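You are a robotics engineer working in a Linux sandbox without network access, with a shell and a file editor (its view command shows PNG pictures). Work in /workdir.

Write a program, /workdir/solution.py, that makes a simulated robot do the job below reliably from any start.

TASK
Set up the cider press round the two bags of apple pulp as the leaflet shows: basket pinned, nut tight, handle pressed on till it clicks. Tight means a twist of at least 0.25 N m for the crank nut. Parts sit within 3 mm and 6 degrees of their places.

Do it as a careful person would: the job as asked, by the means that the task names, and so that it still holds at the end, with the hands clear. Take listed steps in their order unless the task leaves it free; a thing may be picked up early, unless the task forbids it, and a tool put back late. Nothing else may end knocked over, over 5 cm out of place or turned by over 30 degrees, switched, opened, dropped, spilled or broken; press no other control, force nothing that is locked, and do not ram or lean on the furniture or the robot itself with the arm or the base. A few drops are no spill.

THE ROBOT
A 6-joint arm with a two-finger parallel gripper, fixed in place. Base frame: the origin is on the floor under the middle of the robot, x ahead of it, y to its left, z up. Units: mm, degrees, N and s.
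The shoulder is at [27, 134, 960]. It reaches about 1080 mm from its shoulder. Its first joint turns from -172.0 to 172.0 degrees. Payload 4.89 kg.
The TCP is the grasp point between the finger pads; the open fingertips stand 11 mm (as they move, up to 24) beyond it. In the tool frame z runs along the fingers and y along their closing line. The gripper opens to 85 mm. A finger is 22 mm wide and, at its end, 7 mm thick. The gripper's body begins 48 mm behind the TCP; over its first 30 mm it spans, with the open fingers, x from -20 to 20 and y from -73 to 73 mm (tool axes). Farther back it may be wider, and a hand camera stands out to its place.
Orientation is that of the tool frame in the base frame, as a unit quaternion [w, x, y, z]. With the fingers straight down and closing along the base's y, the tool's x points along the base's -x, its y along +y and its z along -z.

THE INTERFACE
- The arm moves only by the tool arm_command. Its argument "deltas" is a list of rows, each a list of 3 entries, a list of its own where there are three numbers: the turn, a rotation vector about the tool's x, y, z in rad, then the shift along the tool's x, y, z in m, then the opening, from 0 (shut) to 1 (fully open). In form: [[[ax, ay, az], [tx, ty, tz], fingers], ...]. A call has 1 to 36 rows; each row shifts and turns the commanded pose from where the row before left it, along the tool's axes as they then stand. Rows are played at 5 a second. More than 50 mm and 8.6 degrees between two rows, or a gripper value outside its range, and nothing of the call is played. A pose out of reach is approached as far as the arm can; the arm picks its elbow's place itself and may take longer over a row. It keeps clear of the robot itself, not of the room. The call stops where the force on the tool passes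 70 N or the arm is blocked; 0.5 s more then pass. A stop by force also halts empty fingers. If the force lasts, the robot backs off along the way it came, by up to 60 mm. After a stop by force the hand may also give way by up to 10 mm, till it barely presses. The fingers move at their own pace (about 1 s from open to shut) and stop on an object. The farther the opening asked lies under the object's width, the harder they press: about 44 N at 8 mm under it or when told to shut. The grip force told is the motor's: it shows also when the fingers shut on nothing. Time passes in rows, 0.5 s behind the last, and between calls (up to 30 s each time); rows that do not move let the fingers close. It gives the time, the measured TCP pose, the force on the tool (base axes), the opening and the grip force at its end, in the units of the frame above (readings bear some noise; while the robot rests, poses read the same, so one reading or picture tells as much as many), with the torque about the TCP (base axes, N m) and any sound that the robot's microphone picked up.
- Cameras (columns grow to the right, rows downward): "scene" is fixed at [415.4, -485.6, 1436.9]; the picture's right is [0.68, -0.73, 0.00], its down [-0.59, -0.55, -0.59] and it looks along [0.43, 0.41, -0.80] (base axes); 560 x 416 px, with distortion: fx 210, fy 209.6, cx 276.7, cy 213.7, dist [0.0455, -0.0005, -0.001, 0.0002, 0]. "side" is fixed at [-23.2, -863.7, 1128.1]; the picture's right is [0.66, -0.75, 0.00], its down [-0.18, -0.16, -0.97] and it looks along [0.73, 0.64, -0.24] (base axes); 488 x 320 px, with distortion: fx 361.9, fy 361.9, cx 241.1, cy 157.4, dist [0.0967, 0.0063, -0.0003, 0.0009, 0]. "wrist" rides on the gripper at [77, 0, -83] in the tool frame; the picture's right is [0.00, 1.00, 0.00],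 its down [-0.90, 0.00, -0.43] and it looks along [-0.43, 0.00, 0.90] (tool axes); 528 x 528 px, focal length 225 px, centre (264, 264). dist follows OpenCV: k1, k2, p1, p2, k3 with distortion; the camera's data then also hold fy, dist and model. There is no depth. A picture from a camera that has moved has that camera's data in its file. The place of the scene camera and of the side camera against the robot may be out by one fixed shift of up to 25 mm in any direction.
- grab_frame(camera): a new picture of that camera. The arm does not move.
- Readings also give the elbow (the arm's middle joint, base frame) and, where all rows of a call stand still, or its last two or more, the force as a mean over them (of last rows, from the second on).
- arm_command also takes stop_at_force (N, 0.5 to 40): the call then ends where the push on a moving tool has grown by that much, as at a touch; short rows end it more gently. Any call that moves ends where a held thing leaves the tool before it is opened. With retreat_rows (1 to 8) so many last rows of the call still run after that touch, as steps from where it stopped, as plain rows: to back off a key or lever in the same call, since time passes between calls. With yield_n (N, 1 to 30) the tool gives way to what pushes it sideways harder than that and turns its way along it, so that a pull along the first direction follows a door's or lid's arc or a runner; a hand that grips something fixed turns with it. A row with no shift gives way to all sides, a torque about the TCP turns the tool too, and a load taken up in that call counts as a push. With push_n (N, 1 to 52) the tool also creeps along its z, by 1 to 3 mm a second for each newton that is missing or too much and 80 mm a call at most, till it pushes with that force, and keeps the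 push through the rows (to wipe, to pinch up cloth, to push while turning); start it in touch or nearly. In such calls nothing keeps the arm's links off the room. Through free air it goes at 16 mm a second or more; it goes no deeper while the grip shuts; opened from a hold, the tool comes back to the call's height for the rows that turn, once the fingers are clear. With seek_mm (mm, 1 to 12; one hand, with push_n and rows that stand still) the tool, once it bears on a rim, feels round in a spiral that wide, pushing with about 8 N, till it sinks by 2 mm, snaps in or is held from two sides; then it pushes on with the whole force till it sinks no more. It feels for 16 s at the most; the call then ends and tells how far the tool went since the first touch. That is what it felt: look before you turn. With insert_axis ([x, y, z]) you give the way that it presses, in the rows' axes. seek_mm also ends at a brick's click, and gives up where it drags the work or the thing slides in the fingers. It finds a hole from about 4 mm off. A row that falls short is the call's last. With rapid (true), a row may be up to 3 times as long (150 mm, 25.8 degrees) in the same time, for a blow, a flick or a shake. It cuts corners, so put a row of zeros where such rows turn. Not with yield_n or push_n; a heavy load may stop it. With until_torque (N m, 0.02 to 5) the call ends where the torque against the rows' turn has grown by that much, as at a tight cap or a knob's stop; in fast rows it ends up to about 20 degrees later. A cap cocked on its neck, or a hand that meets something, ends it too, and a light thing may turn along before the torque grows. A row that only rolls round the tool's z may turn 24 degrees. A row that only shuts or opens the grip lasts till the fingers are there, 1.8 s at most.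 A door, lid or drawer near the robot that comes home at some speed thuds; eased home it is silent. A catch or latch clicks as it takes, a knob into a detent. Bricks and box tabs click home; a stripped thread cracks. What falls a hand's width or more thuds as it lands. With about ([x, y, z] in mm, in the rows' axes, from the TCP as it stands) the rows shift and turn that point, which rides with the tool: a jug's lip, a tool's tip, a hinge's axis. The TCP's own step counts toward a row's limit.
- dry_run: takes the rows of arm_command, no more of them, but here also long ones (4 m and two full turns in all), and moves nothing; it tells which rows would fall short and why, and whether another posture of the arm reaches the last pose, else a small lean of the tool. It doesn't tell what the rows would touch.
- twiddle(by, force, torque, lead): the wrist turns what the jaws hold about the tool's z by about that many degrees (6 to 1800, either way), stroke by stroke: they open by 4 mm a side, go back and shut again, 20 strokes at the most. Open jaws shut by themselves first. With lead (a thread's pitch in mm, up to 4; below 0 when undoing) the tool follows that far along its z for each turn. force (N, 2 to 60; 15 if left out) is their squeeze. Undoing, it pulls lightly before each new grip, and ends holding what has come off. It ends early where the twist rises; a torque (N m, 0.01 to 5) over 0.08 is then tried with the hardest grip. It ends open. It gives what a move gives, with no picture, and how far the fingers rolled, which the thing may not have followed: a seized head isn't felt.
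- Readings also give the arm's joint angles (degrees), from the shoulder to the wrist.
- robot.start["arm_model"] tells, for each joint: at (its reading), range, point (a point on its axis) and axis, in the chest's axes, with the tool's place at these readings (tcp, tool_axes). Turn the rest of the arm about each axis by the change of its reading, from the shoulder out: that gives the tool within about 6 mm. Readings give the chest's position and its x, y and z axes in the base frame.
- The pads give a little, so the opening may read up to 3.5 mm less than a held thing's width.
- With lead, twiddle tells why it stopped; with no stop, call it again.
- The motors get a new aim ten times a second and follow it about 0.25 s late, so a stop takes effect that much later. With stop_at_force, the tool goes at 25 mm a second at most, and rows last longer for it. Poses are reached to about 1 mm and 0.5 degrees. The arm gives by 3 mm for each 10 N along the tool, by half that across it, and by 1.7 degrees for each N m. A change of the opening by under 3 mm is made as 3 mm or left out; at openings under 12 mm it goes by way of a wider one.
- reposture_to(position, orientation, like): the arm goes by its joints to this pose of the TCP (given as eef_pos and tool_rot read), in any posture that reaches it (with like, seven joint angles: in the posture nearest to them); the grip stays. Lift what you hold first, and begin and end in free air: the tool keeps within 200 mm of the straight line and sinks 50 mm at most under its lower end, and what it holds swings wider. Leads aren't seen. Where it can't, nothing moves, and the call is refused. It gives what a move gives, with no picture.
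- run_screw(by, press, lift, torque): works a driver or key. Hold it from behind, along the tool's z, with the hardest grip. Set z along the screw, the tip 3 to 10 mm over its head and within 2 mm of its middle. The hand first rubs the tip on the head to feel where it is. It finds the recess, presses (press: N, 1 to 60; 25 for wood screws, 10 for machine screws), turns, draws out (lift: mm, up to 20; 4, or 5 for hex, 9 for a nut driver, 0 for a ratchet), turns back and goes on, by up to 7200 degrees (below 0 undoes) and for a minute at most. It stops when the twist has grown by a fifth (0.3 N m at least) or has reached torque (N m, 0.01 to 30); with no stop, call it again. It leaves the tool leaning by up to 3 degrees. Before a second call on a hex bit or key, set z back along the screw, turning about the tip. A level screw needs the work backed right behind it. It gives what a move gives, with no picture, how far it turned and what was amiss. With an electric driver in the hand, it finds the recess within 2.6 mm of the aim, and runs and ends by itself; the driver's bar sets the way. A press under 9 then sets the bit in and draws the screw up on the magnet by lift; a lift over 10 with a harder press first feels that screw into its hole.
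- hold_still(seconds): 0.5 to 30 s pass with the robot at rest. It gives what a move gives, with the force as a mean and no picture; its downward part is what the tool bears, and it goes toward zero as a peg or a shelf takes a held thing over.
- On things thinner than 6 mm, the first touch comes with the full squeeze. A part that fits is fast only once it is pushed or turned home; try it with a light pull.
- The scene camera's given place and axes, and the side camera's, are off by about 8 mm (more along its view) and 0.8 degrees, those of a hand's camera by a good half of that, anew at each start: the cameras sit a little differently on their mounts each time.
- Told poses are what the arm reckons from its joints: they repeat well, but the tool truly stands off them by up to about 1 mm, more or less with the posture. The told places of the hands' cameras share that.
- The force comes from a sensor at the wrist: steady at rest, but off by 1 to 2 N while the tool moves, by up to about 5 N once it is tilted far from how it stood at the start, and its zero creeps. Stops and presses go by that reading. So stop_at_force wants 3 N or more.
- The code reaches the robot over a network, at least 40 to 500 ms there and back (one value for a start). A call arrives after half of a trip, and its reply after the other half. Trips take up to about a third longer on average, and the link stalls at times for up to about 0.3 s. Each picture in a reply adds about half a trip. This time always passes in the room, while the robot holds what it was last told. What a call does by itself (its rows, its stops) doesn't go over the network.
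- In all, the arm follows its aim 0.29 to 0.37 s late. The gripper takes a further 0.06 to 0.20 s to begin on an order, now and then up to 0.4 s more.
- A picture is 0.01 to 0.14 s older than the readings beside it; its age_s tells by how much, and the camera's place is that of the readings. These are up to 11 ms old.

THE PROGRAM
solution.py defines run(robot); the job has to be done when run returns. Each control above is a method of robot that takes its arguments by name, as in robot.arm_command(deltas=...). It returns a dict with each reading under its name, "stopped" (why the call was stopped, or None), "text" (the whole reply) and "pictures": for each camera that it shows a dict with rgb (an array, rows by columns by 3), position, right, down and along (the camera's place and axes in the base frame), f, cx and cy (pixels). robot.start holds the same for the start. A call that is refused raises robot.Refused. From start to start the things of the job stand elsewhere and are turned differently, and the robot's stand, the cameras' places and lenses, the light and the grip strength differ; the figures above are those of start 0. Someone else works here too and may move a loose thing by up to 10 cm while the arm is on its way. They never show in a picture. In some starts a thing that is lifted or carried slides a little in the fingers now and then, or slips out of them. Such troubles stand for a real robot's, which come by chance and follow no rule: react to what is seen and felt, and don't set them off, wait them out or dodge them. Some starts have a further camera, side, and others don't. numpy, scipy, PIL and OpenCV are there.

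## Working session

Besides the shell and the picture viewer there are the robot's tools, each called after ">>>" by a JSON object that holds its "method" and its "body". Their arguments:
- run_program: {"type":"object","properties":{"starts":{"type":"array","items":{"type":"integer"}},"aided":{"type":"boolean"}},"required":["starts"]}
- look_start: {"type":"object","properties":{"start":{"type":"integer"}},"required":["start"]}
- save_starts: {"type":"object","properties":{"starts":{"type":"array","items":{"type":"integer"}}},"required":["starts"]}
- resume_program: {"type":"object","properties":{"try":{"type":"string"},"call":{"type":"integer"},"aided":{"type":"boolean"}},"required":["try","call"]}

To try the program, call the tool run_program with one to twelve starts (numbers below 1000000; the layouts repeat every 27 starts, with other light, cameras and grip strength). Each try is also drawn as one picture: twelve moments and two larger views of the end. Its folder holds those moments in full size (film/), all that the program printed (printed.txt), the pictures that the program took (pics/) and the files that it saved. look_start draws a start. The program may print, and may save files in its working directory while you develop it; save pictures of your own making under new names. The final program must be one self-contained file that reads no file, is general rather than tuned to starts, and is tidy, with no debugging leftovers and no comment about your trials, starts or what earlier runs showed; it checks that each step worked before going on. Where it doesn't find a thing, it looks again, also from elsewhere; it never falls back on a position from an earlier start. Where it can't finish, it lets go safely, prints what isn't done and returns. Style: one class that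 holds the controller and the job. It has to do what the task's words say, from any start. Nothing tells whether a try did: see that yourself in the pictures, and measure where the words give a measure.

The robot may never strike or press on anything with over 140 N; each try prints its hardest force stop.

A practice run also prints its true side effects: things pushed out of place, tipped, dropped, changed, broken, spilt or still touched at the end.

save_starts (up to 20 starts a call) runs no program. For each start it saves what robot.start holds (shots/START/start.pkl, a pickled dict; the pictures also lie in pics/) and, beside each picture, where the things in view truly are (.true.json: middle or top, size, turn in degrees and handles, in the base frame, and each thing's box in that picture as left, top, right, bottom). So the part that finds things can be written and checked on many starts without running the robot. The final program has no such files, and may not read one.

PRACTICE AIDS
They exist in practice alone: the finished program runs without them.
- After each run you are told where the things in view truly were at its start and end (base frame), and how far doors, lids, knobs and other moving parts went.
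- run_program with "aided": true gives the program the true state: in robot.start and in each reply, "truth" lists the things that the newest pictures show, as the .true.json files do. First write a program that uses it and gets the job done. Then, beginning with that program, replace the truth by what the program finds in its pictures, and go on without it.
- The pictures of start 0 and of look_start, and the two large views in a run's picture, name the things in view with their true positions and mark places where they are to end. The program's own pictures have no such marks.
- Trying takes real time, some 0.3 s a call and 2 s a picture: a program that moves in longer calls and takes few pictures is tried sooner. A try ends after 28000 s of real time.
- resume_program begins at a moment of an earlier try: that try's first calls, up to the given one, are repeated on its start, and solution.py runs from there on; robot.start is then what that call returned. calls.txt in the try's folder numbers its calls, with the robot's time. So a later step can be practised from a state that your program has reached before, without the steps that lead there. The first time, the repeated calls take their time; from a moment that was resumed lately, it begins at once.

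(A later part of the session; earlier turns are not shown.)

```bash
cd /workdir && sed -n '34,330p' runs/010_start41/log.txt | cut -c1-210 | head -150
```

```text
 34  78.3     arm 9  [759.7, -239.5, 926.5] F [0.0, 0.4, -0.2] T [-0.05, -0.01, 0.02] o 85.2 0.0 q7 97.2  
 35  78.3     pic 16
 35  78.3 ===== drain grid cost 2.6 lean 45 [-6.6  6.6 34.4] False
 36  87.5     arm 16  [821.5, -494.1, 822.8] F [-0.4, 1.0, 0.9] T [-0.01, 0.03, -0.01] o 85.2 0.1 q7 3.3  
 37  88.8     arm 2  [820.2, -493.9, 823.1] F [-0.2, 1.5, 1.1] T [-0.06, 0.07, -0.06] o 85.2 0.1 q7 2.8  
 38  88.8     pic 17
 38  88.8 confirm grid 0.76 0.60 333 0.2
 38  88.8 confirm board 0.88 0.75 128 0.5
 38  88.8 confirm nut 0.76 0.70 233 1.0
 38  88.8 confirm block 0.83 0.72 153 0.6
 39  90.7     arm 1  [820.4, -493.9, 823.3] F [-0.2, 1.2, 0.7] T [-0.04, 0.04, -0.02] o 40.0 0.0 q7 2.6  
 40  92.1     arm 3  [820.0, -493.9, 798.1] F [-0.8, 1.6, 1.0] T [-0.07, 0.01, -0.01] o 40.0 0.1 q7 2.6  
 41  94.5     arm 8 {'stop_at_force': 6} [820.0, -493.7, 768.0] F [-1.1, 1.4, 1.1] T [-0.05, -0.02, 0.01] o 40.0 0.0 q7 2.6  
 42  94.5     pic 18
 42  94.5 at grasp 0.73 296 [-0.1 -0.2 -0.1] 0.0 tool off [-0.9  0.7 -0.2]
 43  96.5     arm 1  [820.0, -493.7, 767.9] F [-1.1, 1.4, 0.9] T [-0.05, -0.04, 0.01] o 26.0 20.8 q7 2.6  
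 43  96.5 width 26 26.0
 44  97.9     arm 3  [820.2, -493.9, 783.7] F [-1.0, 1.6, 0.3] T [-0.05, 0.0, -0.02] o 26.0 21.1 q7 2.6  
 45  97.9     pic 19
 45  97.9 in hand 0.76 271 [-0.3  0.3  0.8] [ 0.  0. -0.]
 45  97.9 landing [0. 0. 0.]
 46 102.5     arm 17  [750.0, -230.8, 953.4] F [0.1, 0.5, -0.7] T [-0.04, 0.03, -0.01] o 26.0 20.9 q7 -0.8  
 47 103.7     arm 2  [753.2, -230.9, 952.7] F [0.4, 1.4, -0.6] T [-0.11, 0.07, -0.11] o 26.0 21.1 q7 -0.2  
 48 103.7     pic 20
 48 103.7 in hand 0.74 271 [-0.  0.  0.] [ 0. -0. -0.]
 48 103.7 pan 0.56 550 [0.4 0.4 0. ] -0.22
 49 105.2     arm 2  [752.6, -230.1, 952.6] F [-0.3, 0.7, -0.5] T [-0.04, 0.02, 0.0] o 26.0 20.4 q7 -0.2  
 50 106.3     arm 1  [752.6, -230.2, 952.6] F [-0.3, 0.9, -0.6] T [-0.06, 0.02, -0.02] o 26.0 21.0 q7 -0.2  
 51 114.3     arm 34 {'stop_at_force': 5} [752.8, -230.7, 804.4] F [0.2, 1.1, 1.3] T [-0.1, 0.11, -0.09] o 26.0 21.4 q7 -0.2 stopped in row 34: the force on the tool changed by as much as was asked; the command
 51 114.3 lowered 0 0 [ 0.6 -0.5  0.2]
 52 116.1     arm 1  [752.8, -230.7, 804.4] F [0.3, 1.6, 1.0] T [-0.1, 0.15, -0.11] o 32.0 0.0 q7 -0.2  
 53 118.0     arm 5  [752.8, -230.6, 824.4] F [0.1, 1.4, 0.2] T [-0.12, 0.04, -0.1] o 32.5 0.1 q7 -0.2  
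 54 120.2     arm 7  [752.3, -230.2, 942.2] F [0.1, 1.6, 0.2] T [-0.14, 0.05, -0.11] o 32.5 0.1 q7 -0.2  
 55 122.0     arm 1  [752.3, -230.2, 942.1] F [0.1, 1.4, 0.4] T [-0.11, 0.07, -0.1] o 85.2 0.1 q7 -0.2  
 56 122.0     pic 21
 56 122.0 pan 0.60 586 [0.  0.3 0. ] 0.02
 56 122.0 misfit drain grid 0.75 269 [-0.3 -0.5  0. ] [ -0.3  -0.1 -59.9]
 56 122.0 ===== back bag cost 0.7 lean 10 [24.7 30.2 49.9] False
 57 127.0     arm 13  [665.0, -49.7, 837.8] F [0.2, -1.0, -0.4] T [0.17, 0.05, 0.02] o 85.2 0.0 q7 42.8  
 58 127.0     pic 22
 58 127.0 confirm bag 0.75 0.70 159 0.4
 58 127.0 confirm pan 0.00 0.00 0 0.0
 58 127.0 confirm red half 0.74 0.57 171 0.2
 58 127.0 confirm stand 0.76 0.69 124 0.1
 58 127.0 confirm stand 0.73 0.67 142 0.1
 58 127.0 confirm handle 0.00 0.00 0 0.0
 58 127.0 confirm pin 0.83 0.79 104 0.2
 58 127.0 confirm pin 0.00 0.00 0 0.0
 59 128.8     arm 1  [665.0, -49.7, 837.9] F [0.4, -0.7, -0.3] T [0.12, 0.06, 0.02] o 69.2 0.0 q7 42.8  
 60 130.2     arm 3  [665.3, -50.0, 813.5] F [0.7, 0.2, -0.1] T [-0.02, 0.12, 0.02] o 69.2 0.0 q7 42.8  
 61 132.6     arm 8 {'stop_at_force': 6} [665.1, -50.1, 783.4] F [0.3, 0.5, -0.4] T [-0.07, 0.06, 0.03] o 69.2 0.0 q7 42.8  
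 62 132.6     pic 23
 62 132.6 at grasp 0.67 157 [ 0.   0.2 -0. ] 0.0 tool off [-0.3  0.2 -0. ]
 63 134.5     arm 1  [665.2, -50.1, 783.6] F [0.2, 0.9, 0.5] T [-0.03, 0.08, 0.06] o 54.4 15.4 q7 42.8  
 63 134.5 width 54.8 54.4
 64 136.0     arm 3  [664.9, -50.1, 798.4] F [0.6, 0.1, -2.7] T [-0.03, 0.08, 0.01] o 54.4 14.8 q7 42.9  
 65 136.0     pic 24
 65 136.0 in hand 0.55 119 [0.3 0.1 0.4] [ 0.2 -0.9 -0.2]
 65 136.0 landing [0. 0. 0.]
 66 141.9     arm 24  [738.5, -202.6, 967.5] F [-0.8, 0.2, -1.7] T [0.05, -0.1, 0.02] o 54.4 14.8 q7 -105.8  
 67 141.9     pic 25
 67 141.9 in hand 0.58 120 [0.1 0.2 0. ] [ 0.1  0.4 -0.1]
 67 141.9 pan 0.61 356 [-0.7 -0.6  0. ] 0.32
 68 143.4     arm 2  [738.5, -204.0, 967.1] F [-1.1, 1.0, -2.0] T [-0.07, -0.15, 0.04] o 54.4 14.9 q7 -106.0  
 69 144.7     arm 2  [739.5, -204.8, 967.8] F [-0.5, 0.9, -1.4] T [-0.04, -0.07, 0.02] o 54.4 14.4 q7 -106.7  
 70 150.7     arm 26 {'stop_at_force': 6} [739.7, -203.8, 846.5] F [-0.9, 0.6, -1.0] T [0.01, -0.13, 0.05] o 54.4 14.9 q7 -106.6  
 71 150.7     pic 26
 71 150.7 in hand 0.47 121 [-0.   0.1  0.1] [ 0.1  0.3 -0.2]
 71 150.7 pan 0.50 540 [0.1 0.3 0. ] -0.03
 72 152.2     arm 2  [740.0, -203.0, 846.8] F [-0.3, 0.4, -1.5] T [0.04, -0.06, 0.02] o 54.4 14.8 q7 -106.6  
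 73 153.4     arm 2  [738.5, -204.3, 847.3] F [-0.5, 0.4, -1.3] T [0.01, -0.08, 0.02] o 54.4 14.9 q7 -106.3  
 74 154.4     arm 1  [738.5, -204.3, 847.3] F [-0.3, 0.3, -1.5] T [0.04, -0.05, 0.02] o 54.4 14.8 q7 -106.3  
 75 156.7     arm 7 {'stop_at_force': 5} [738.6, -204.4, 827.7] F [-0.8, 0.2, -1.5] T [0.05, -0.13, 0.03] o 54.4 14.4 q7 -106.3  
 75 156.7 lowered 0 0 [-0.5 -0.1 -0.4]
 76 157.9     arm 1  [738.6, -204.5, 827.9] F [-0.8, 0.4, 0.5] T [-0.03, -0.11, 0.04] o 61.2 0.0 q7 -106.3  
 77 159.7     arm 5  [738.9, -204.6, 847.8] F [-0.9, 0.6, 0.1] T [-0.06, -0.12, 0.03] o 61.2 0.1 q7 -106.3  
 78 161.0     arm 2  [738.6, -204.5, 846.8] F [-0.6, 0.1, 0.0] T [0.01, -0.07, 0.02] o 61.2 0.1 q7 -106.1  
 79 163.0     arm 6  [738.3, -204.2, 937.5] F [-1.2, 0.5, -0.5] T [-0.07, -0.18, 0.03] o 61.2 0.1 q7 -106.1  
 80 164.4     arm 1  [738.3, -204.2, 937.5] F [-1.0, 0.5, -0.2] T [-0.07, -0.14, 0.03] o 85.2 0.2 q7 -106.1  
 81 164.4     pic 27
 81 164.4 pan 0.61 825 [-0.1 -0.2  0. ] 0.12
 81 164.4 misfit back bag 0.70 160 [0.4 0.4 0.1] [-0.3 -0.2 -0.3]
 81 164.4 ===== front bag cost 2.4 lean 5 [23.8 30.1 49.2] False
 82 169.6     arm 17  [611.3, -672.3, 839.2] F [-0.3, 0.0, 0.4] T [0.01, -0.05, 0.01] o 85.2 0.1 q7 -54.5  
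 83 170.8     arm 2  [611.9, -673.2, 838.4] F [-1.1, 0.1, -0.3] T [0.01, -0.13, 0.02] o 85.2 0.1 q7 -54.5  
 84 170.8     pic 28
 84 170.8 confirm bag 0.75 0.69 158 0.2
 84 170.8 confirm board 0.85 0.75 114 0.8
 84 170.8 confirm board 0.85 0.76 195 0.5
 84 170.8 confirm nut 0.79 0.71 291 0.7
 84 170.8 confirm block 0.90 0.71 61 0.4
 85 172.6     arm 1  [611.9, -673.2, 838.4] F [-1.0, 0.4, -0.1] T [-0.04, -0.13, 0.02] o 69.2 0.1 q7 -54.5  
 86 174.0     arm 3  [612.0, -673.3, 812.9] F [-0.7, -0.4, -0.3] T [0.08, -0.09, 0.01] o 69.2 0.1 q7 -54.5  
 87 176.4     arm 8 {'stop_at_force': 6} [612.0, -673.3, 782.7] F [-1.1, -0.5, 0.4] T [0.09, -0.17, 0.02] o 69.2 0.1 q7 -54.5  
 88 176.4     pic 29
 88 176.4 at grasp 0.58 154 [ 0.1  0.1 -0. ] 0.1 tool off [-0.9 -0.3 -0.1]
 89 178.3     arm 1  [611.9, -673.2, 782.9] F [-0.7, -1.1, 0.6] T [0.11, -0.16, 0.03] o 54.7 15.1 q7 -54.5  
 89 178.3 width 54.8 54.7
 90 179.8     arm 3  [611.8, -673.4, 797.9] F [-0.1, 0.1, -2.7] T [0.01, -0.05, 0.0] o 54.7 14.7 q7 -54.5  
 91 179.8     pic 30
 91 179.8 in hand 0.54 117 [-0.2 -0.   0.7] [ 0.  -1.  -0.2]
 91 179.8 landing [0. 9. 0.]
 92 185.9     arm 25  [793.4, -267.6, 939.4] F [0.1, -0.4, -2.2] T [0.03, 0.02, 0.02] o 54.4 14.0 q7 65.8  
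 93 185.9     pic 31
 93 185.9 in hand 0.52 117 [ 0.5  0.2 -0.3] [-0.2 -2.1 -1.2]
 93 185.9 pan 0.58 447 [ 0.2 -0.4  0. ] -0.21
 94 187.4     arm 2  [794.1, -268.6, 939.6] F [0.4, -0.5, -3.0] T [0.04, 0.05, 0.03] o 54.4 14.1 q7 66.8  
 95 188.6     arm 2  [794.1, -268.6, 940.0] F [0.5, -0.4, -3.2] T [0.02, 0.06, 0.04] o 54.4 14.3 q7 66.6  
 96 193.5     arm 20 {'stop_at_force': 6} [793.4, -268.6, 846.6] F [0.1, 0.4, -1.3] T [-0.12, 0.02, 0.03] o 54.4 14.5 q7 66.6  
 97 193.5     pic 32
 97 193.5 in hand 0.50 118 [0.3 0.1 0. ] [ 0.2 -0.7 -0.3]
 97 193.5 pan 0.48 457 [ 0.  -0.2  0. ] -0.03
 98 195.0     arm 2  [792.5, -269.3, 846.9] F [1.0, -0.5, -2.4] T [0.03, 0.14, 0.02] o 54.4 14.9 q7 66.8  
 99 196.2     arm 2  [794.2, -269.4, 846.0] F [0.3, -0.4, -2.2] T [0.01, 0.05, 0.02] o 54.4 14.1 q7 66.8  
100 197.3     arm 1  [794.2, -269.3, 846.1] F [0.3, -0.5, -2.4] T [0.03, 0.05, 0.03] o 54.4 14.6 q7 66.8  
101 199.5     arm 7 {'stop_at_force': 5} [794.4, -269.4, 826.7] F [-0.4, -0.1, -0.7] T [0.01, -0.06, 0.01] o 54.4 14.4 q7 66.8  
101 199.5 lowered 0 0 [ 0.4 -0.2 -0.4]
102 200.7     arm 1  [794.5, -269.5, 825.7] F [0.8, -0.9, 0.5] T [0.05, 0.0, 0.04] o 60.9 0.0 q7 66.7  
103 202.6     arm 5  [794.1, -268.8, 845.8] F [0.0, -0.2, -0.5] T [0.04, -0.01, 0.01] o 61.2 0.1 q7 66.8  
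104 203.8     arm 2  [794.8, -269.4, 846.5] F [0.0, -0.5, -1.3] T [0.08, 0.0, 0.01] o 60.9 0.1 q7 66.9  
105 205.8     arm 6  [794.6, -269.2, 938.0] F [0.2, 0.1, -0.6] T [0.0, 0.02, 0.01] o 60.9 0.0 q7 67.0  
106 207.5     arm 1  [794.6, -269.2, 937.9] F [0.2, 0.0, -0.8] T [0.01, 0.02, 0.01] o 85.2 0.0 q7 67.0  
107 207.5     pic 33
107 207.5 pan 0.58 789 [-0.1 -0.1  0. ] 0.02
107 207.5 misfit front bag 0.76 159 [ 0.5  9.6 -0.1] [0.3 0.1 0.2]
108 211.9     arm 16  [843.2, -256.2, 865.7] F [0.3, -1.1, -0.1] T [0.16, 0.05, -0.01] o 30.4 0.1 q7 -12.7  
109 214.7     arm 10 {'stop_at_force': 5} [843.6, -256.1, 821.7] F [0.0, -0.6, 0.0] T [0.1, 0.01, 0.0] o 30.4 0.1 q7 -12.6  
110 217.9     arm 12 {'stop_at_force': 8} [830.5, -253.2, 821.2] F [-0.3, -1.3, -0.4] T [0.12, -0.07, -0.01] o 30.4 0.4 q7 -12.9  
111 219.8     arm 5  [842.8, -256.0, 821.4] F [0.1, 0.4, -0.3] T [-0.06, 0.02, 0.01] o 30.4 0.0 q7 -12.7  
112 221.4     arm 4  [843.1, -256.4, 866.6] F [-0.3, -0.6, -0.8] T [0.11, -0.01, -0.02] o 30.4 0.2 q7 -12.7  
113 223.2     arm 1  [843.1, -256.4, 866.6] F [-0.2, -0.6, -0.7] T [0.1, -0.01, -0.02] o 84.8 0.0 q7 -12.7  
114 223.2     pic 34
114 223.2 pan 0.54 751 [ 0.   0.2 -0. ] 0.00
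114 223.2 misfit front bag 0.63 179 [0.9 0.8 0.2] [-0.4  0.1  0.2]
114 223.2 ===== black basket half cost 1.5 lean 5 [42.1 48.5 87.1] False
115 227.4     arm 9  [945.5, 31.9, 875.2] F [0.3, -0.1, -0.4] T [0.02, 0.02, 0.02] o 84.8 0.0 q7 -44.1  
116 228.6     arm 2  [945.9, 30.6, 876.3] F [-0.3, -0.4, -1.0] T [0.05, -0.08, 0.03] o 84.8 0.1 q7 -44.1  
117 228.6     pic 35
117 228.6 confirm black half 0.78 0.58 664 0.2
117 228.6 confirm handle 0.61 0.00 21 0.1
117 228.6 confirm pin 0.55 0.50 102 0.7
118 231.2     arm 1  [946.0, 30.6, 876.4] F [-0.1, -0.4, -1.1] T [0.07, -0.04, 0.03] o 21.6 0.1 q7 -44.1  
119 232.6     arm 3  [946.0, 30.4, 851.2] F [0.1, -0.1, 0.3] T [0.01, 0.01, 0.03] o 21.6 0.0 q7 -44.1  
120 235.1     arm 8 {'stop_at_force': 6} [946.3, 30.3, 821.3] F [0.3, -0.6, 0.1] T [0.08, 0.03, 0.03] o 21.6 0.1 q7 -44.1  
121 235.1     pic 36
121 235.1 at grasp 0.71 436 [-0. -0. -0.] 0.0 tool off [-0.7 -0.9  0.5]
122 236.8     arm 1  [946.4, 30.2, 821.5] F [0.5, -1.0, -0.2] T [0.1, -0.02, 0.01] o 8.8 25.7 q7 -44.1  
122 236.8 width 7.8 8.8
123 238.2     arm 3  [946.5, 30.0, 836.3] F [0.5, -0.7, -2.2] T [0.03, 0.06, 0.02] o 8.8 25.5 q7 -44.1  
124 238.2     pic 37
```

View /workdir/runs/010_start41/film.png

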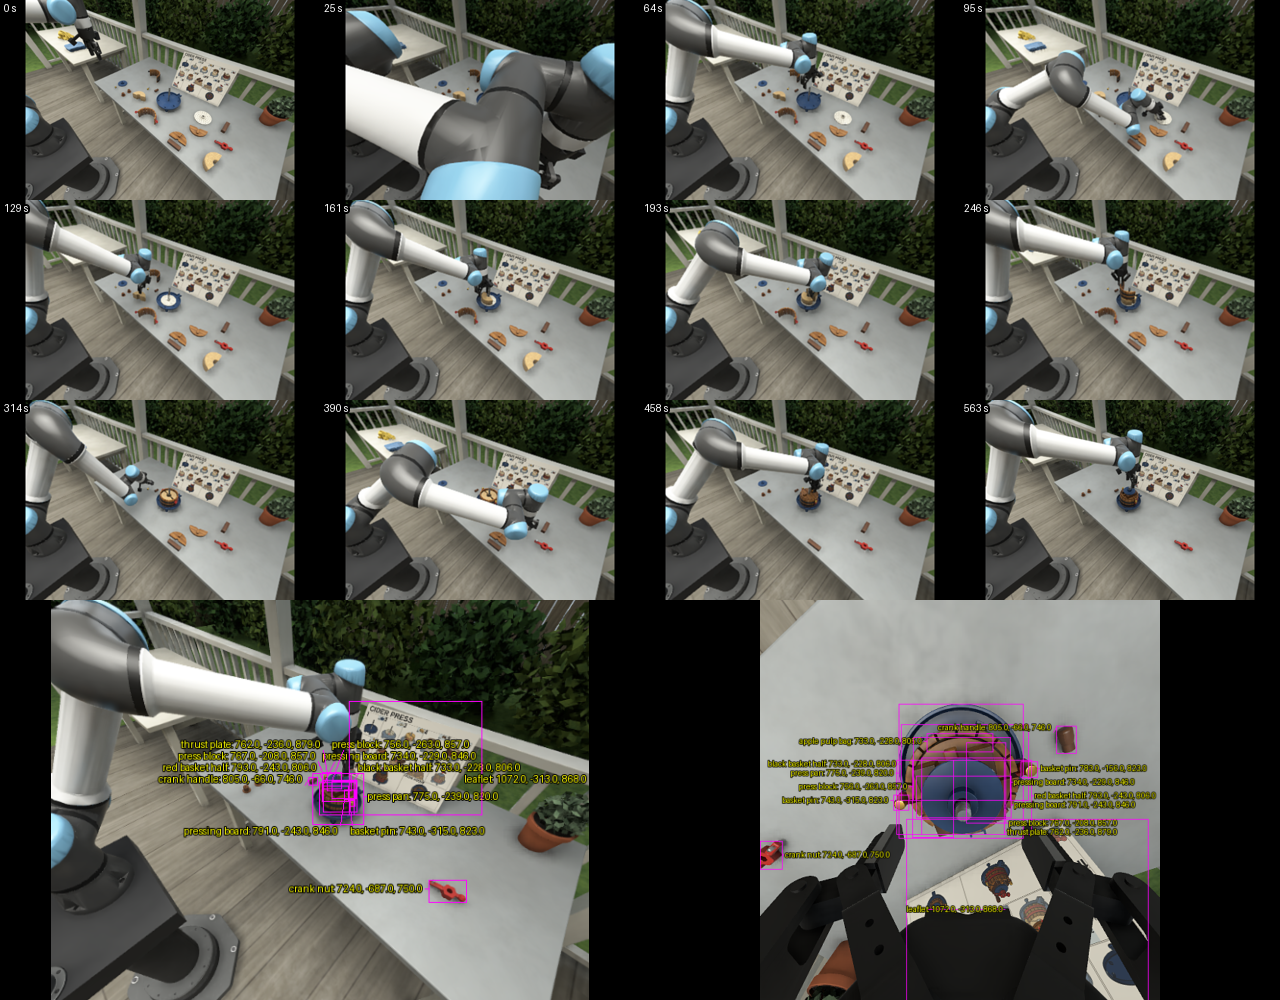

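```bash
cd /workdir && wc -l src/*.py dev/*.py && cat src/a_geometry.py src/b_kit.py
```

```text
   180 src/a_geometry.py
   122 src/b_kit.py
   164 src/c_vision.py
   153 src/d_search.py
   180 src/e_reach.py
   285 src/f_press.py
   230 src/g_handle.py
    67 dev/base.py
    37 dev/colstats.py
    12 dev/e1.py
    31 dev/e2.py
    35 dev/e3.py
    16 dev/e4.py
   187 dev/geo.py
     9 dev/kin.py
    26 dev/lib.py
     7 dev/m_job.py
     3 dev/m_survey.py
    27 dev/measure.py
    68 dev/measure2.py
    43 dev/models.py
    32 dev/parfit.py
    34 dev/t_plan.py
    46 dev/t_search.py
    42 dev/wrap.py
  2036 total
"""Sets up a cider press round two bags of apple pulp, in the leaflet's order.

Every part has a mesh model. Parts are found by colour and outline in the wrist camera's pictures
and located by fitting the model's edges; the same fit calibrates the camera and tells how a part
sits in the fingers. Grasps and paths are chosen against the arm's reach and a height map of the
table. Units: mm, degrees, N. Poses are 4 x 4 matrices.
"""
import math
from functools import lru_cache
from itertools import product
from types import SimpleNamespace

import cv2
import numpy as np
from scipy.ndimage import maximum_filter1d
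from scipy.spatial import cKDTree
from scipy.spatial.transform import Rotation


# ---------------------------------------------------------------- poses

def unit(v):
    v = np.asarray(v, float)
    return v / np.linalg.norm(v, axis=-1, keepdims=True)


def frame(rot=np.eye(3), pos=(0, 0, 0)):
    pose = np.eye(4)
    pose[:3, :3], pose[:3, 3] = rot, pos
    return pose


def shift(x, y, z):
    return frame(pos=(x, y, z))


def turn(axis, degrees):
    c, s = np.cos(np.radians(degrees)), np.sin(np.radians(degrees))
    i, j = {"x": (1, 2), "y": (2, 0), "z": (0, 1)}[axis]
    pose = np.eye(4)
    pose[i, i], pose[i, j], pose[j, i], pose[j, j] = c, -s, s, c
    return pose


def twist(v):
    """The pose of a shift v[:3] and a rotation vector v[3:] (rad)."""
    return frame(Rotation.from_rotvec(v[3:]).as_matrix(), v[:3])


def inv(pose):
    return frame(pose[:3, :3].T, -pose[:3, :3].T @ pose[:3, 3])


def apply(pose, points):
    return np.asarray(points, float) @ pose[:3, :3].T + pose[:3, 3]


def raised(pose, height):
    return shift(0, 0, height) @ pose


def angle_between(a, b):
    return np.degrees(np.arccos(np.clip((np.sum(a[:3, :3] * b[:3, :3]) - 1) / 2, -1, 1)))


def distance(a, b):
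    return np.linalg.norm(a[:3, 3] - b[:3, 3])


def between(a, b, step, degrees=7):
    """Evenly spaced poses on the straight way from a to b, with b but without a."""
    n = max(1, math.ceil(distance(a, b) / step), math.ceil(angle_between(a, b) / degrees))
    spin = Rotation.from_matrix(a[:3, :3].T @ b[:3, :3]).as_rotvec()
    return [frame(a[:3, :3] @ Rotation.from_rotvec(spin * t).as_matrix(), a[:3, 3] + (b - a)[:3, 3] * t)
            for t in np.arange(1, n + 1) / n]


def heading(v):
    return np.degrees(np.arctan2(v[1], v[0]))


def wrapped(degrees, period=360):
    return (degrees + period / 2) % period - period / 2


def pointing(yaw, lean=0):
    """Fingers down, leant about their closing line to point toward yaw; the camera is behind."""
    return turn("z", yaw) @ turn("y", 180 - lean)


# ---------------------------------------------------------------- meshes

def loft(rings, closed):
    """Vertices and outward triangles of the solid through a row of cross-sections."""
    rings = np.asarray(rings, float)
    n, m = rings.shape[:2]
    faces = []
    for i, j in product(range(n if closed else n - 1), range(m)):
        a, b = i * m + j, i * m + (j + 1) % m
        c, d = (i + 1) % n * m + j, (i + 1) % n * m + (j + 1) % m
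        faces += [(a, c, d), (a, d, b)]
    if not closed:
        last = (n - 1) * m
        for j in range(1, m - 1):
            faces += [(0, j, j + 1), (last, last + j + 1, last + j)]
    vertices, faces = rings.reshape(-1, 3), np.array(faces)
    volume = np.sum(vertices[faces[:, 0]] * np.cross(vertices[faces[:, 1]], vertices[faces[:, 2]]))
    return vertices, faces if volume > 0 else faces[:, ::-1]


def lathe(profile, n=32, arc=None, at=np.eye(4)):
    r, z = np.array(profile, float).T
    a = np.radians(np.linspace(*arc, n + 1) if arc else np.arange(n) * 360 / n)[:, None]
    return loft(apply(at, np.stack([r * np.cos(a), r * np.sin(a), z + 0 * a], -1)), not arc)


def tube(r0, r1, z0, z1, n=32, arc=None, at=np.eye(4)):
    return lathe([(r0, z0), (r1, z0), (r1, z1), (r0, z1)], n, arc, at)


def prism(outline, z0, z1, at=np.eye(4)):
    return loft([apply(at, [(x, y, z) for x, y in outline]) for z in (z0, z1)], False)


def box(x0, x1, y0, y1, z0, z1):
    return prism([(x0, y0), (x1, y0), (x1, y1), (x0, y1)], z0, z1)


def half_disc(profile, gap, n=24):
    """A turned profile, cut off along y = gap."""
    r, z = np.array(profile, float).T
    first = np.arcsin(gap / r)
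    a = first + (np.pi - 2 * first) * np.linspace(0, 1, n + 1)[:, None]
    return loft(np.stack([r * np.cos(a), r * np.sin(a), z + 0 * a], -1), False)


def skin(solids, spacing):
    """Points spread over the solids' surfaces."""
    points = []
    for vertices, faces in solids:
        for corners in vertices[faces]:
            longest = np.linalg.norm(np.roll(corners, 1, 0) - np.roll(corners, 2, 0), axis=1).argmax()
            a, b, c = np.roll(corners, -longest, 0)
            u, v = np.meshgrid(*[np.linspace(0, 1, int(np.linalg.norm(e - a) / spacing) + 2) for e in (b, c)])
            inside = u + v < 1.001
            points.append(a + u[inside, None] * (b - a) + v[inside, None] * (c - a))
    points = np.vstack(points)
    cells = np.round(points / (0.6 * spacing)).astype(np.int64) @ (1, 1 << 20, 1 << 40)
    return points[np.unique(cells, return_index=True)[1]]


def make_shape(spacing=2.5, grain=1.0, **painted):
    """A part's model, from its solids by colour: triangles, sample points on the edges that can
    show, and surface points."""
    solids = sum(painted.values(), [])
    starts = np.cumsum([0] + [len(v) for v, _ in solids])
    vertices = np.vstack([v for v, _ in solids])
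    faces = np.vstack([f + s for (_, f), s in zip(solids, starts)])
    normals = np.cross(vertices[faces[:, 1]] - vertices[faces[:, 0]], vertices[faces[:, 2]] - vertices[faces[:, 0]])
    real = np.linalg.norm(normals, axis=1) > 1e-6
    faces, normals = faces[real], unit(normals[real])
    sides = {}
    for k, face in enumerate(faces.tolist()):
        for a, b in zip(face, face[1:] + face[:1]):
            sides.setdefault((min(a, b), max(a, b)), []).append(k)
    rows = []
    for (a, b), pair in sides.items():
        if len(pair) == 2 and normals[pair[0]] @ normals[pair[1]] < 0.9995:
            n = max(1, round(np.linalg.norm(vertices[a] - vertices[b]) / spacing))
            rows += [(a, b, *pair, (i + 0.5) / n) for i in range(n)]
    rows = np.array(rows)
    a, b, left, right = rows[:, :4].astype(int).T
    middle = (vertices.min(0) + vertices.max(0)) / 2
    return SimpleNamespace(
        vertices=vertices, faces=faces, normals=normals, middle=middle, round=False,
        radius=np.linalg.norm(vertices - middle, axis=1).max(),
        points=vertices[a] + (vertices[b] - vertices[a]) * rows[:, 4:], tangents=unit(vertices[b] - vertices[a]),
        left=normals[left], right=normals[right], crease=np.sum(normals[left] * normals[right], 1) < 0.6,
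        fine=skin(solids, grain), medium=skin(solids, 2 * grain), coarse=skin(solids, 6 * grain),
        paints={paint: skin(some, 2 * spacing) for paint, some in painted.items() if paint != "steel"})


# ---------------------------------------------------------------- the kit
# A part's frame has its origin under its bottom face, on its own or the spindle's axis.
# The pan's spout points along -y. Heights are measured from the table top.

PAN_FLOOR, SPINDLE_TOP = 36.0, 171.0
GRID_TOP, BAG_TOP, BOARD_TOP, BLOCK_TOP, PLATE_TOP = 44.0, 96.0, 110.0, 134.0, 154.0
EYE_X, EYE_TOP, BLOCK_X = 82.2, 54.5, 28.0
PIN_SHAFT, PEG_X, ARM_TOP, PEG_TOP = 23.0, 48.0, 18.0, 31.0
LEAFLET_SLOPE = 60.0


def kit_shapes():
    def disc(hole, radius, thick, hub, height, n=40):
        return [lathe([(hole, 0), (radius, 0), (radius, thick), (hub, thick), (hub, height), (hole, height)], n)]

    def basket_half(eye, colour):
        staves = [tube(60.3, 68.1, 0, 70, 2, (81.5 + k * 19.65, 98.5 + k * 19.65)) for k in range(-4, 5)]
        hoops = [tube(68.1, 70.1, z, z + 14.5, 24, (3, 177)) for z in (9.4, 39.6)]
        eyes = [tube(3.6, 8.6, eye, eye + 6.2, 20, at=shift(x, 0, 0)) for x in (-EYE_X, EYE_X)]
        return make_shape(3.5, wood=staves, **{colour: hoops + eyes})

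    pan = [tube(89, 93.3, 33, 48.5, 56, (-81, 261)), tube(0, 89, 33, PAN_FLOOR, 56), box(-12, 12, -119.5, -88, 33, 35.9)]
    spindle = lathe([(0, PAN_FLOOR), (6.8, PAN_FLOOR), (6.8, SPINDLE_TOP - 2), (5.3, SPINDLE_TOP), (0, SPINDLE_TOP)], 24)
    for s in (-1, 1):
        pan += [box(s * 12, s * 15.2, -119.5, -92, 33, 45), box(s * 60.7, s * 72, -1, 1, PAN_FLOOR, 44)]
    lug = [(71.7, PAN_FLOOR), (77.4, PAN_FLOOR), (77.4, 44.5), (73.9, 44.5), (71.7, 41.5)]
    pan += [prism(lug, -4.8, 4.8, turn("z", a) @ turn("x", 90)) for a in (55, 125, 235, 305)]

    angles = np.radians(np.arange(48) * 7.5)
    hub = loft([[(q * np.cos(a), q * np.sin(a), z) for q, z in ((7.3, 0), (r, 0), (r, 20), (7.3, 20))]
                for a, r in zip(angles, 18.15 + 1.3 * np.cos(6 * angles))], True)
    ball = [(10 * np.sin(a), 15 - 10 * np.cos(a)) for a in np.radians(np.arange(0, 181, 22.5))]
    nut = [hub, box(16, 55.7, -6.5, 6.5, 11.5, ARM_TOP), box(-25, -16, -5, 5, 11.5, ARM_TOP), lathe(ball, 16, at=shift(-32.9, 0, 0))]
    peg = tube(0, 3.2, ARM_TOP, PEG_TOP, 16, at=shift(PEG_X, 0, 0))

    bag = [(15.7, 0), (52.5, 0), (55, 1.4), (56, 5), (56.8, 26), (56, 46.5), (55, 49.9), (52.5, 51.3), (15.7, 51.3)]
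    board = [half_disc([(9.4, 0), (58, 0), (58, 14), (9.4, 14)], 2), box(-6.5, 6.5, 22.2, 49.7, 14, 29.5)]
    shaft = [(0, 0), (1.2, 0), (2.5, 4), (2.5, PIN_SHAFT), (0, PIN_SHAFT)]
    head = [(0, PIN_SHAFT), (7.4, PIN_SHAFT), (7.4, 38), (6.4, 39), (0, 39)]
    handle = [(0, 12), (4.2, 12), (4.2, 0), (9, 0), (9.3, 12.8), (11.1, 22), (11.3, 30.6), (10.8, 35.3), (7.9, 37.8), (0, 37.8)]
    leaflet = prism([(-8, 0), (150, 0), (150, 270), (147, 270)], -220, 220, turn("x", 90))
    return {
        "pan": make_shape(3.5, blue=pan, steel=[spindle]),
        "leaflet": make_shape(10, 3, white=[leaflet]),
        "black half": basket_half(40.4, "black"),
        "red half": basket_half(48.3, "red"),
        "grid": make_shape(white=disc(7.8, 58.6, 8, 13, 22)),
        "bag": make_shape(pulp=[lathe(bag, 24, (6, 174))]),
        "board": make_shape(wood=board),
        "plate": make_shape(blue=disc(8.1, 42, 7, 14.9, 20)),
        "nut": make_shape(2, red=nut, steel=[peg]),
        "block": make_shape(brown=[box(-11.8, 11.8, -41.7, 41.7, 0, 23.7)]),
        "stand": make_shape(2, brown=disc(3.4, 17.5, 4, 11.1, 24, 24)),
        "handle": make_shape(1.5, brown=[lathe(handle, 20)]),
        "pin": make_shape(1.2, gold=[lathe(head, 20)], steel=[lathe(shaft, 12)]),
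    }


def make_kit():
    """What is known of each kind of thing: its shape, number, symmetry, ways to lie and grips.

    A grip is the middle of the contact, the heading of the closing line, the width, how far below the
    contact the fingertips may go, and a cost."""
    def round_grips(height, width, depth, cost=0):
        return [((0, 0, height), yaw, width, depth, cost) for yaw in range(0, 180, 15)]

    staves = [(apply(turn("z", 90 + k * 19.65), (64.2, 0, z)), 90 + k * 19.65, 7.8, depth, cost + 0.08 * k * k)
              for k in range(-4, 5) for z, depth, cost in ((66, 4.5, 0.5), (63, 7.5, 0))]
    grips = {
        "grid": round_grips(16, 26, 6.5), "plate": round_grips(14.5, 29.8, 6), "black half": staves, "red half": staves,
        "pin": round_grips(31.5, 14.8, 6.5) + round_grips(34, 14.8, 6.5, 0.3), "handle": round_grips(28, 22.4, 9.5),
        "nut": [((0, 0, 11), 90, 33.8, 8, 0)], "board": [((0, 36, 23), 0, 13, 7, 0)],
        "bag": [(apply(turn("z", 6 * s), (u * s, v, 40)), 90 + 6 * s, 2 * v, 12, cost)
                for s in (-1, 1) for u, v, cost in ((26, 27.4, 0), (30, 26.8, 0.6))],
        "block": [((0, y, z), 0, 23.6, depth, cost + abs(y) / 50)
                  for y in (0, -14, 14, -22, 22, -30, 30) for z, depth, cost in ((15, 8, 0), (20.5, 3.7, 0.8))]}
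    kit = {}
    for name, shape in kit_shapes().items():
        shape.round = name in ("grid", "plate", "stand", "pin", "handle")
        tilt = {"pin": 90, "handle": 85}.get(name, 0)
        yaws = [0] if shape.round and not tilt else range(0, 180 if name == "block" else 360, 15)
        kit[name] = SimpleNamespace(
            name=name, shape=shape, grips=grips.get(name, []), count=2 if name in ("bag", "board", "block", "pin", "stand") else 1,
            rests=[turn("z", yaw) @ lying(shape, turn("y", tilt)) for yaw in yaws])
    return kit


def lying(shape, tilt):
    """The pose in which a shape, tilted so, rests on the level 0 with its middle over the origin."""
    x, y, _ = apply(tilt, shape.middle)
    return shift(-x, -y, -apply(tilt, shape.vertices)[:, 2].min() if tilt[2, 2] < 0.99 else 0) @ tilt


# ---------------------------------------------------------------- the hand

CAMERA = frame(np.array([[0, -0.9029, -0.4298], [1, 0, 0], [0, -0.4298, 0.9029]]), (76.8, 0, -82.8))


def fingertip(opening):
    """How far the fingertips stand beyond the TCP; the links swing forward as they shut."""
    return np.sqrt(57.15 ** 2 - (opening / 2 - 5.4) ** 2) - 32.4


def finger_solids(opening):
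    h, tip = opening / 2, fingertip(opening)
    knee_y, knee_z = np.interp(opening, [0, 40, 85], [65, 70, 71]), np.interp(opening, [0, 40, 85], [-73, -78, -95])
    outer = [(h + 1, tip - 38), (h + 12, tip - 34), (h + 31, tip - 44), (h + 33, tip - 56), (knee_y, knee_z + 8),
             (knee_y, knee_z - 6), (30, -92), (30, -48), (h + 3, tip - 50)]
    inner = [(h + 1, tip - 42), (h + 13, tip - 46), (20, -80), (7, -74)]
    side = frame(np.array([[0, 0, 1], [1, 0, 0], [0, 1, 0]]))
    solids = [prism([(-30, -48), (30, -48), (44, -75), (38, -98), (-38, -98), (-44, -75)], -18, 18, side)]
    for s in (-1, 1):
        solids += [prism([(s * y, z) for y, z in outer], -15, 15, side),
                   prism([(s * y, z) for y, z in inner], -19.5, 19.5, side)]
    return [box(-11, 11, s * h, s * (h + 7), tip - 38, tip) for s in (-1, 1)] + solids


def housing_solids():
    return [tube(0, 39, -150, -98, 16), box(-58, -36, -25, 25, -124, -80),
            box(64, 104, -18, 18, -122, -80), box(38, 70, -8, 8, -134, -108)]
```

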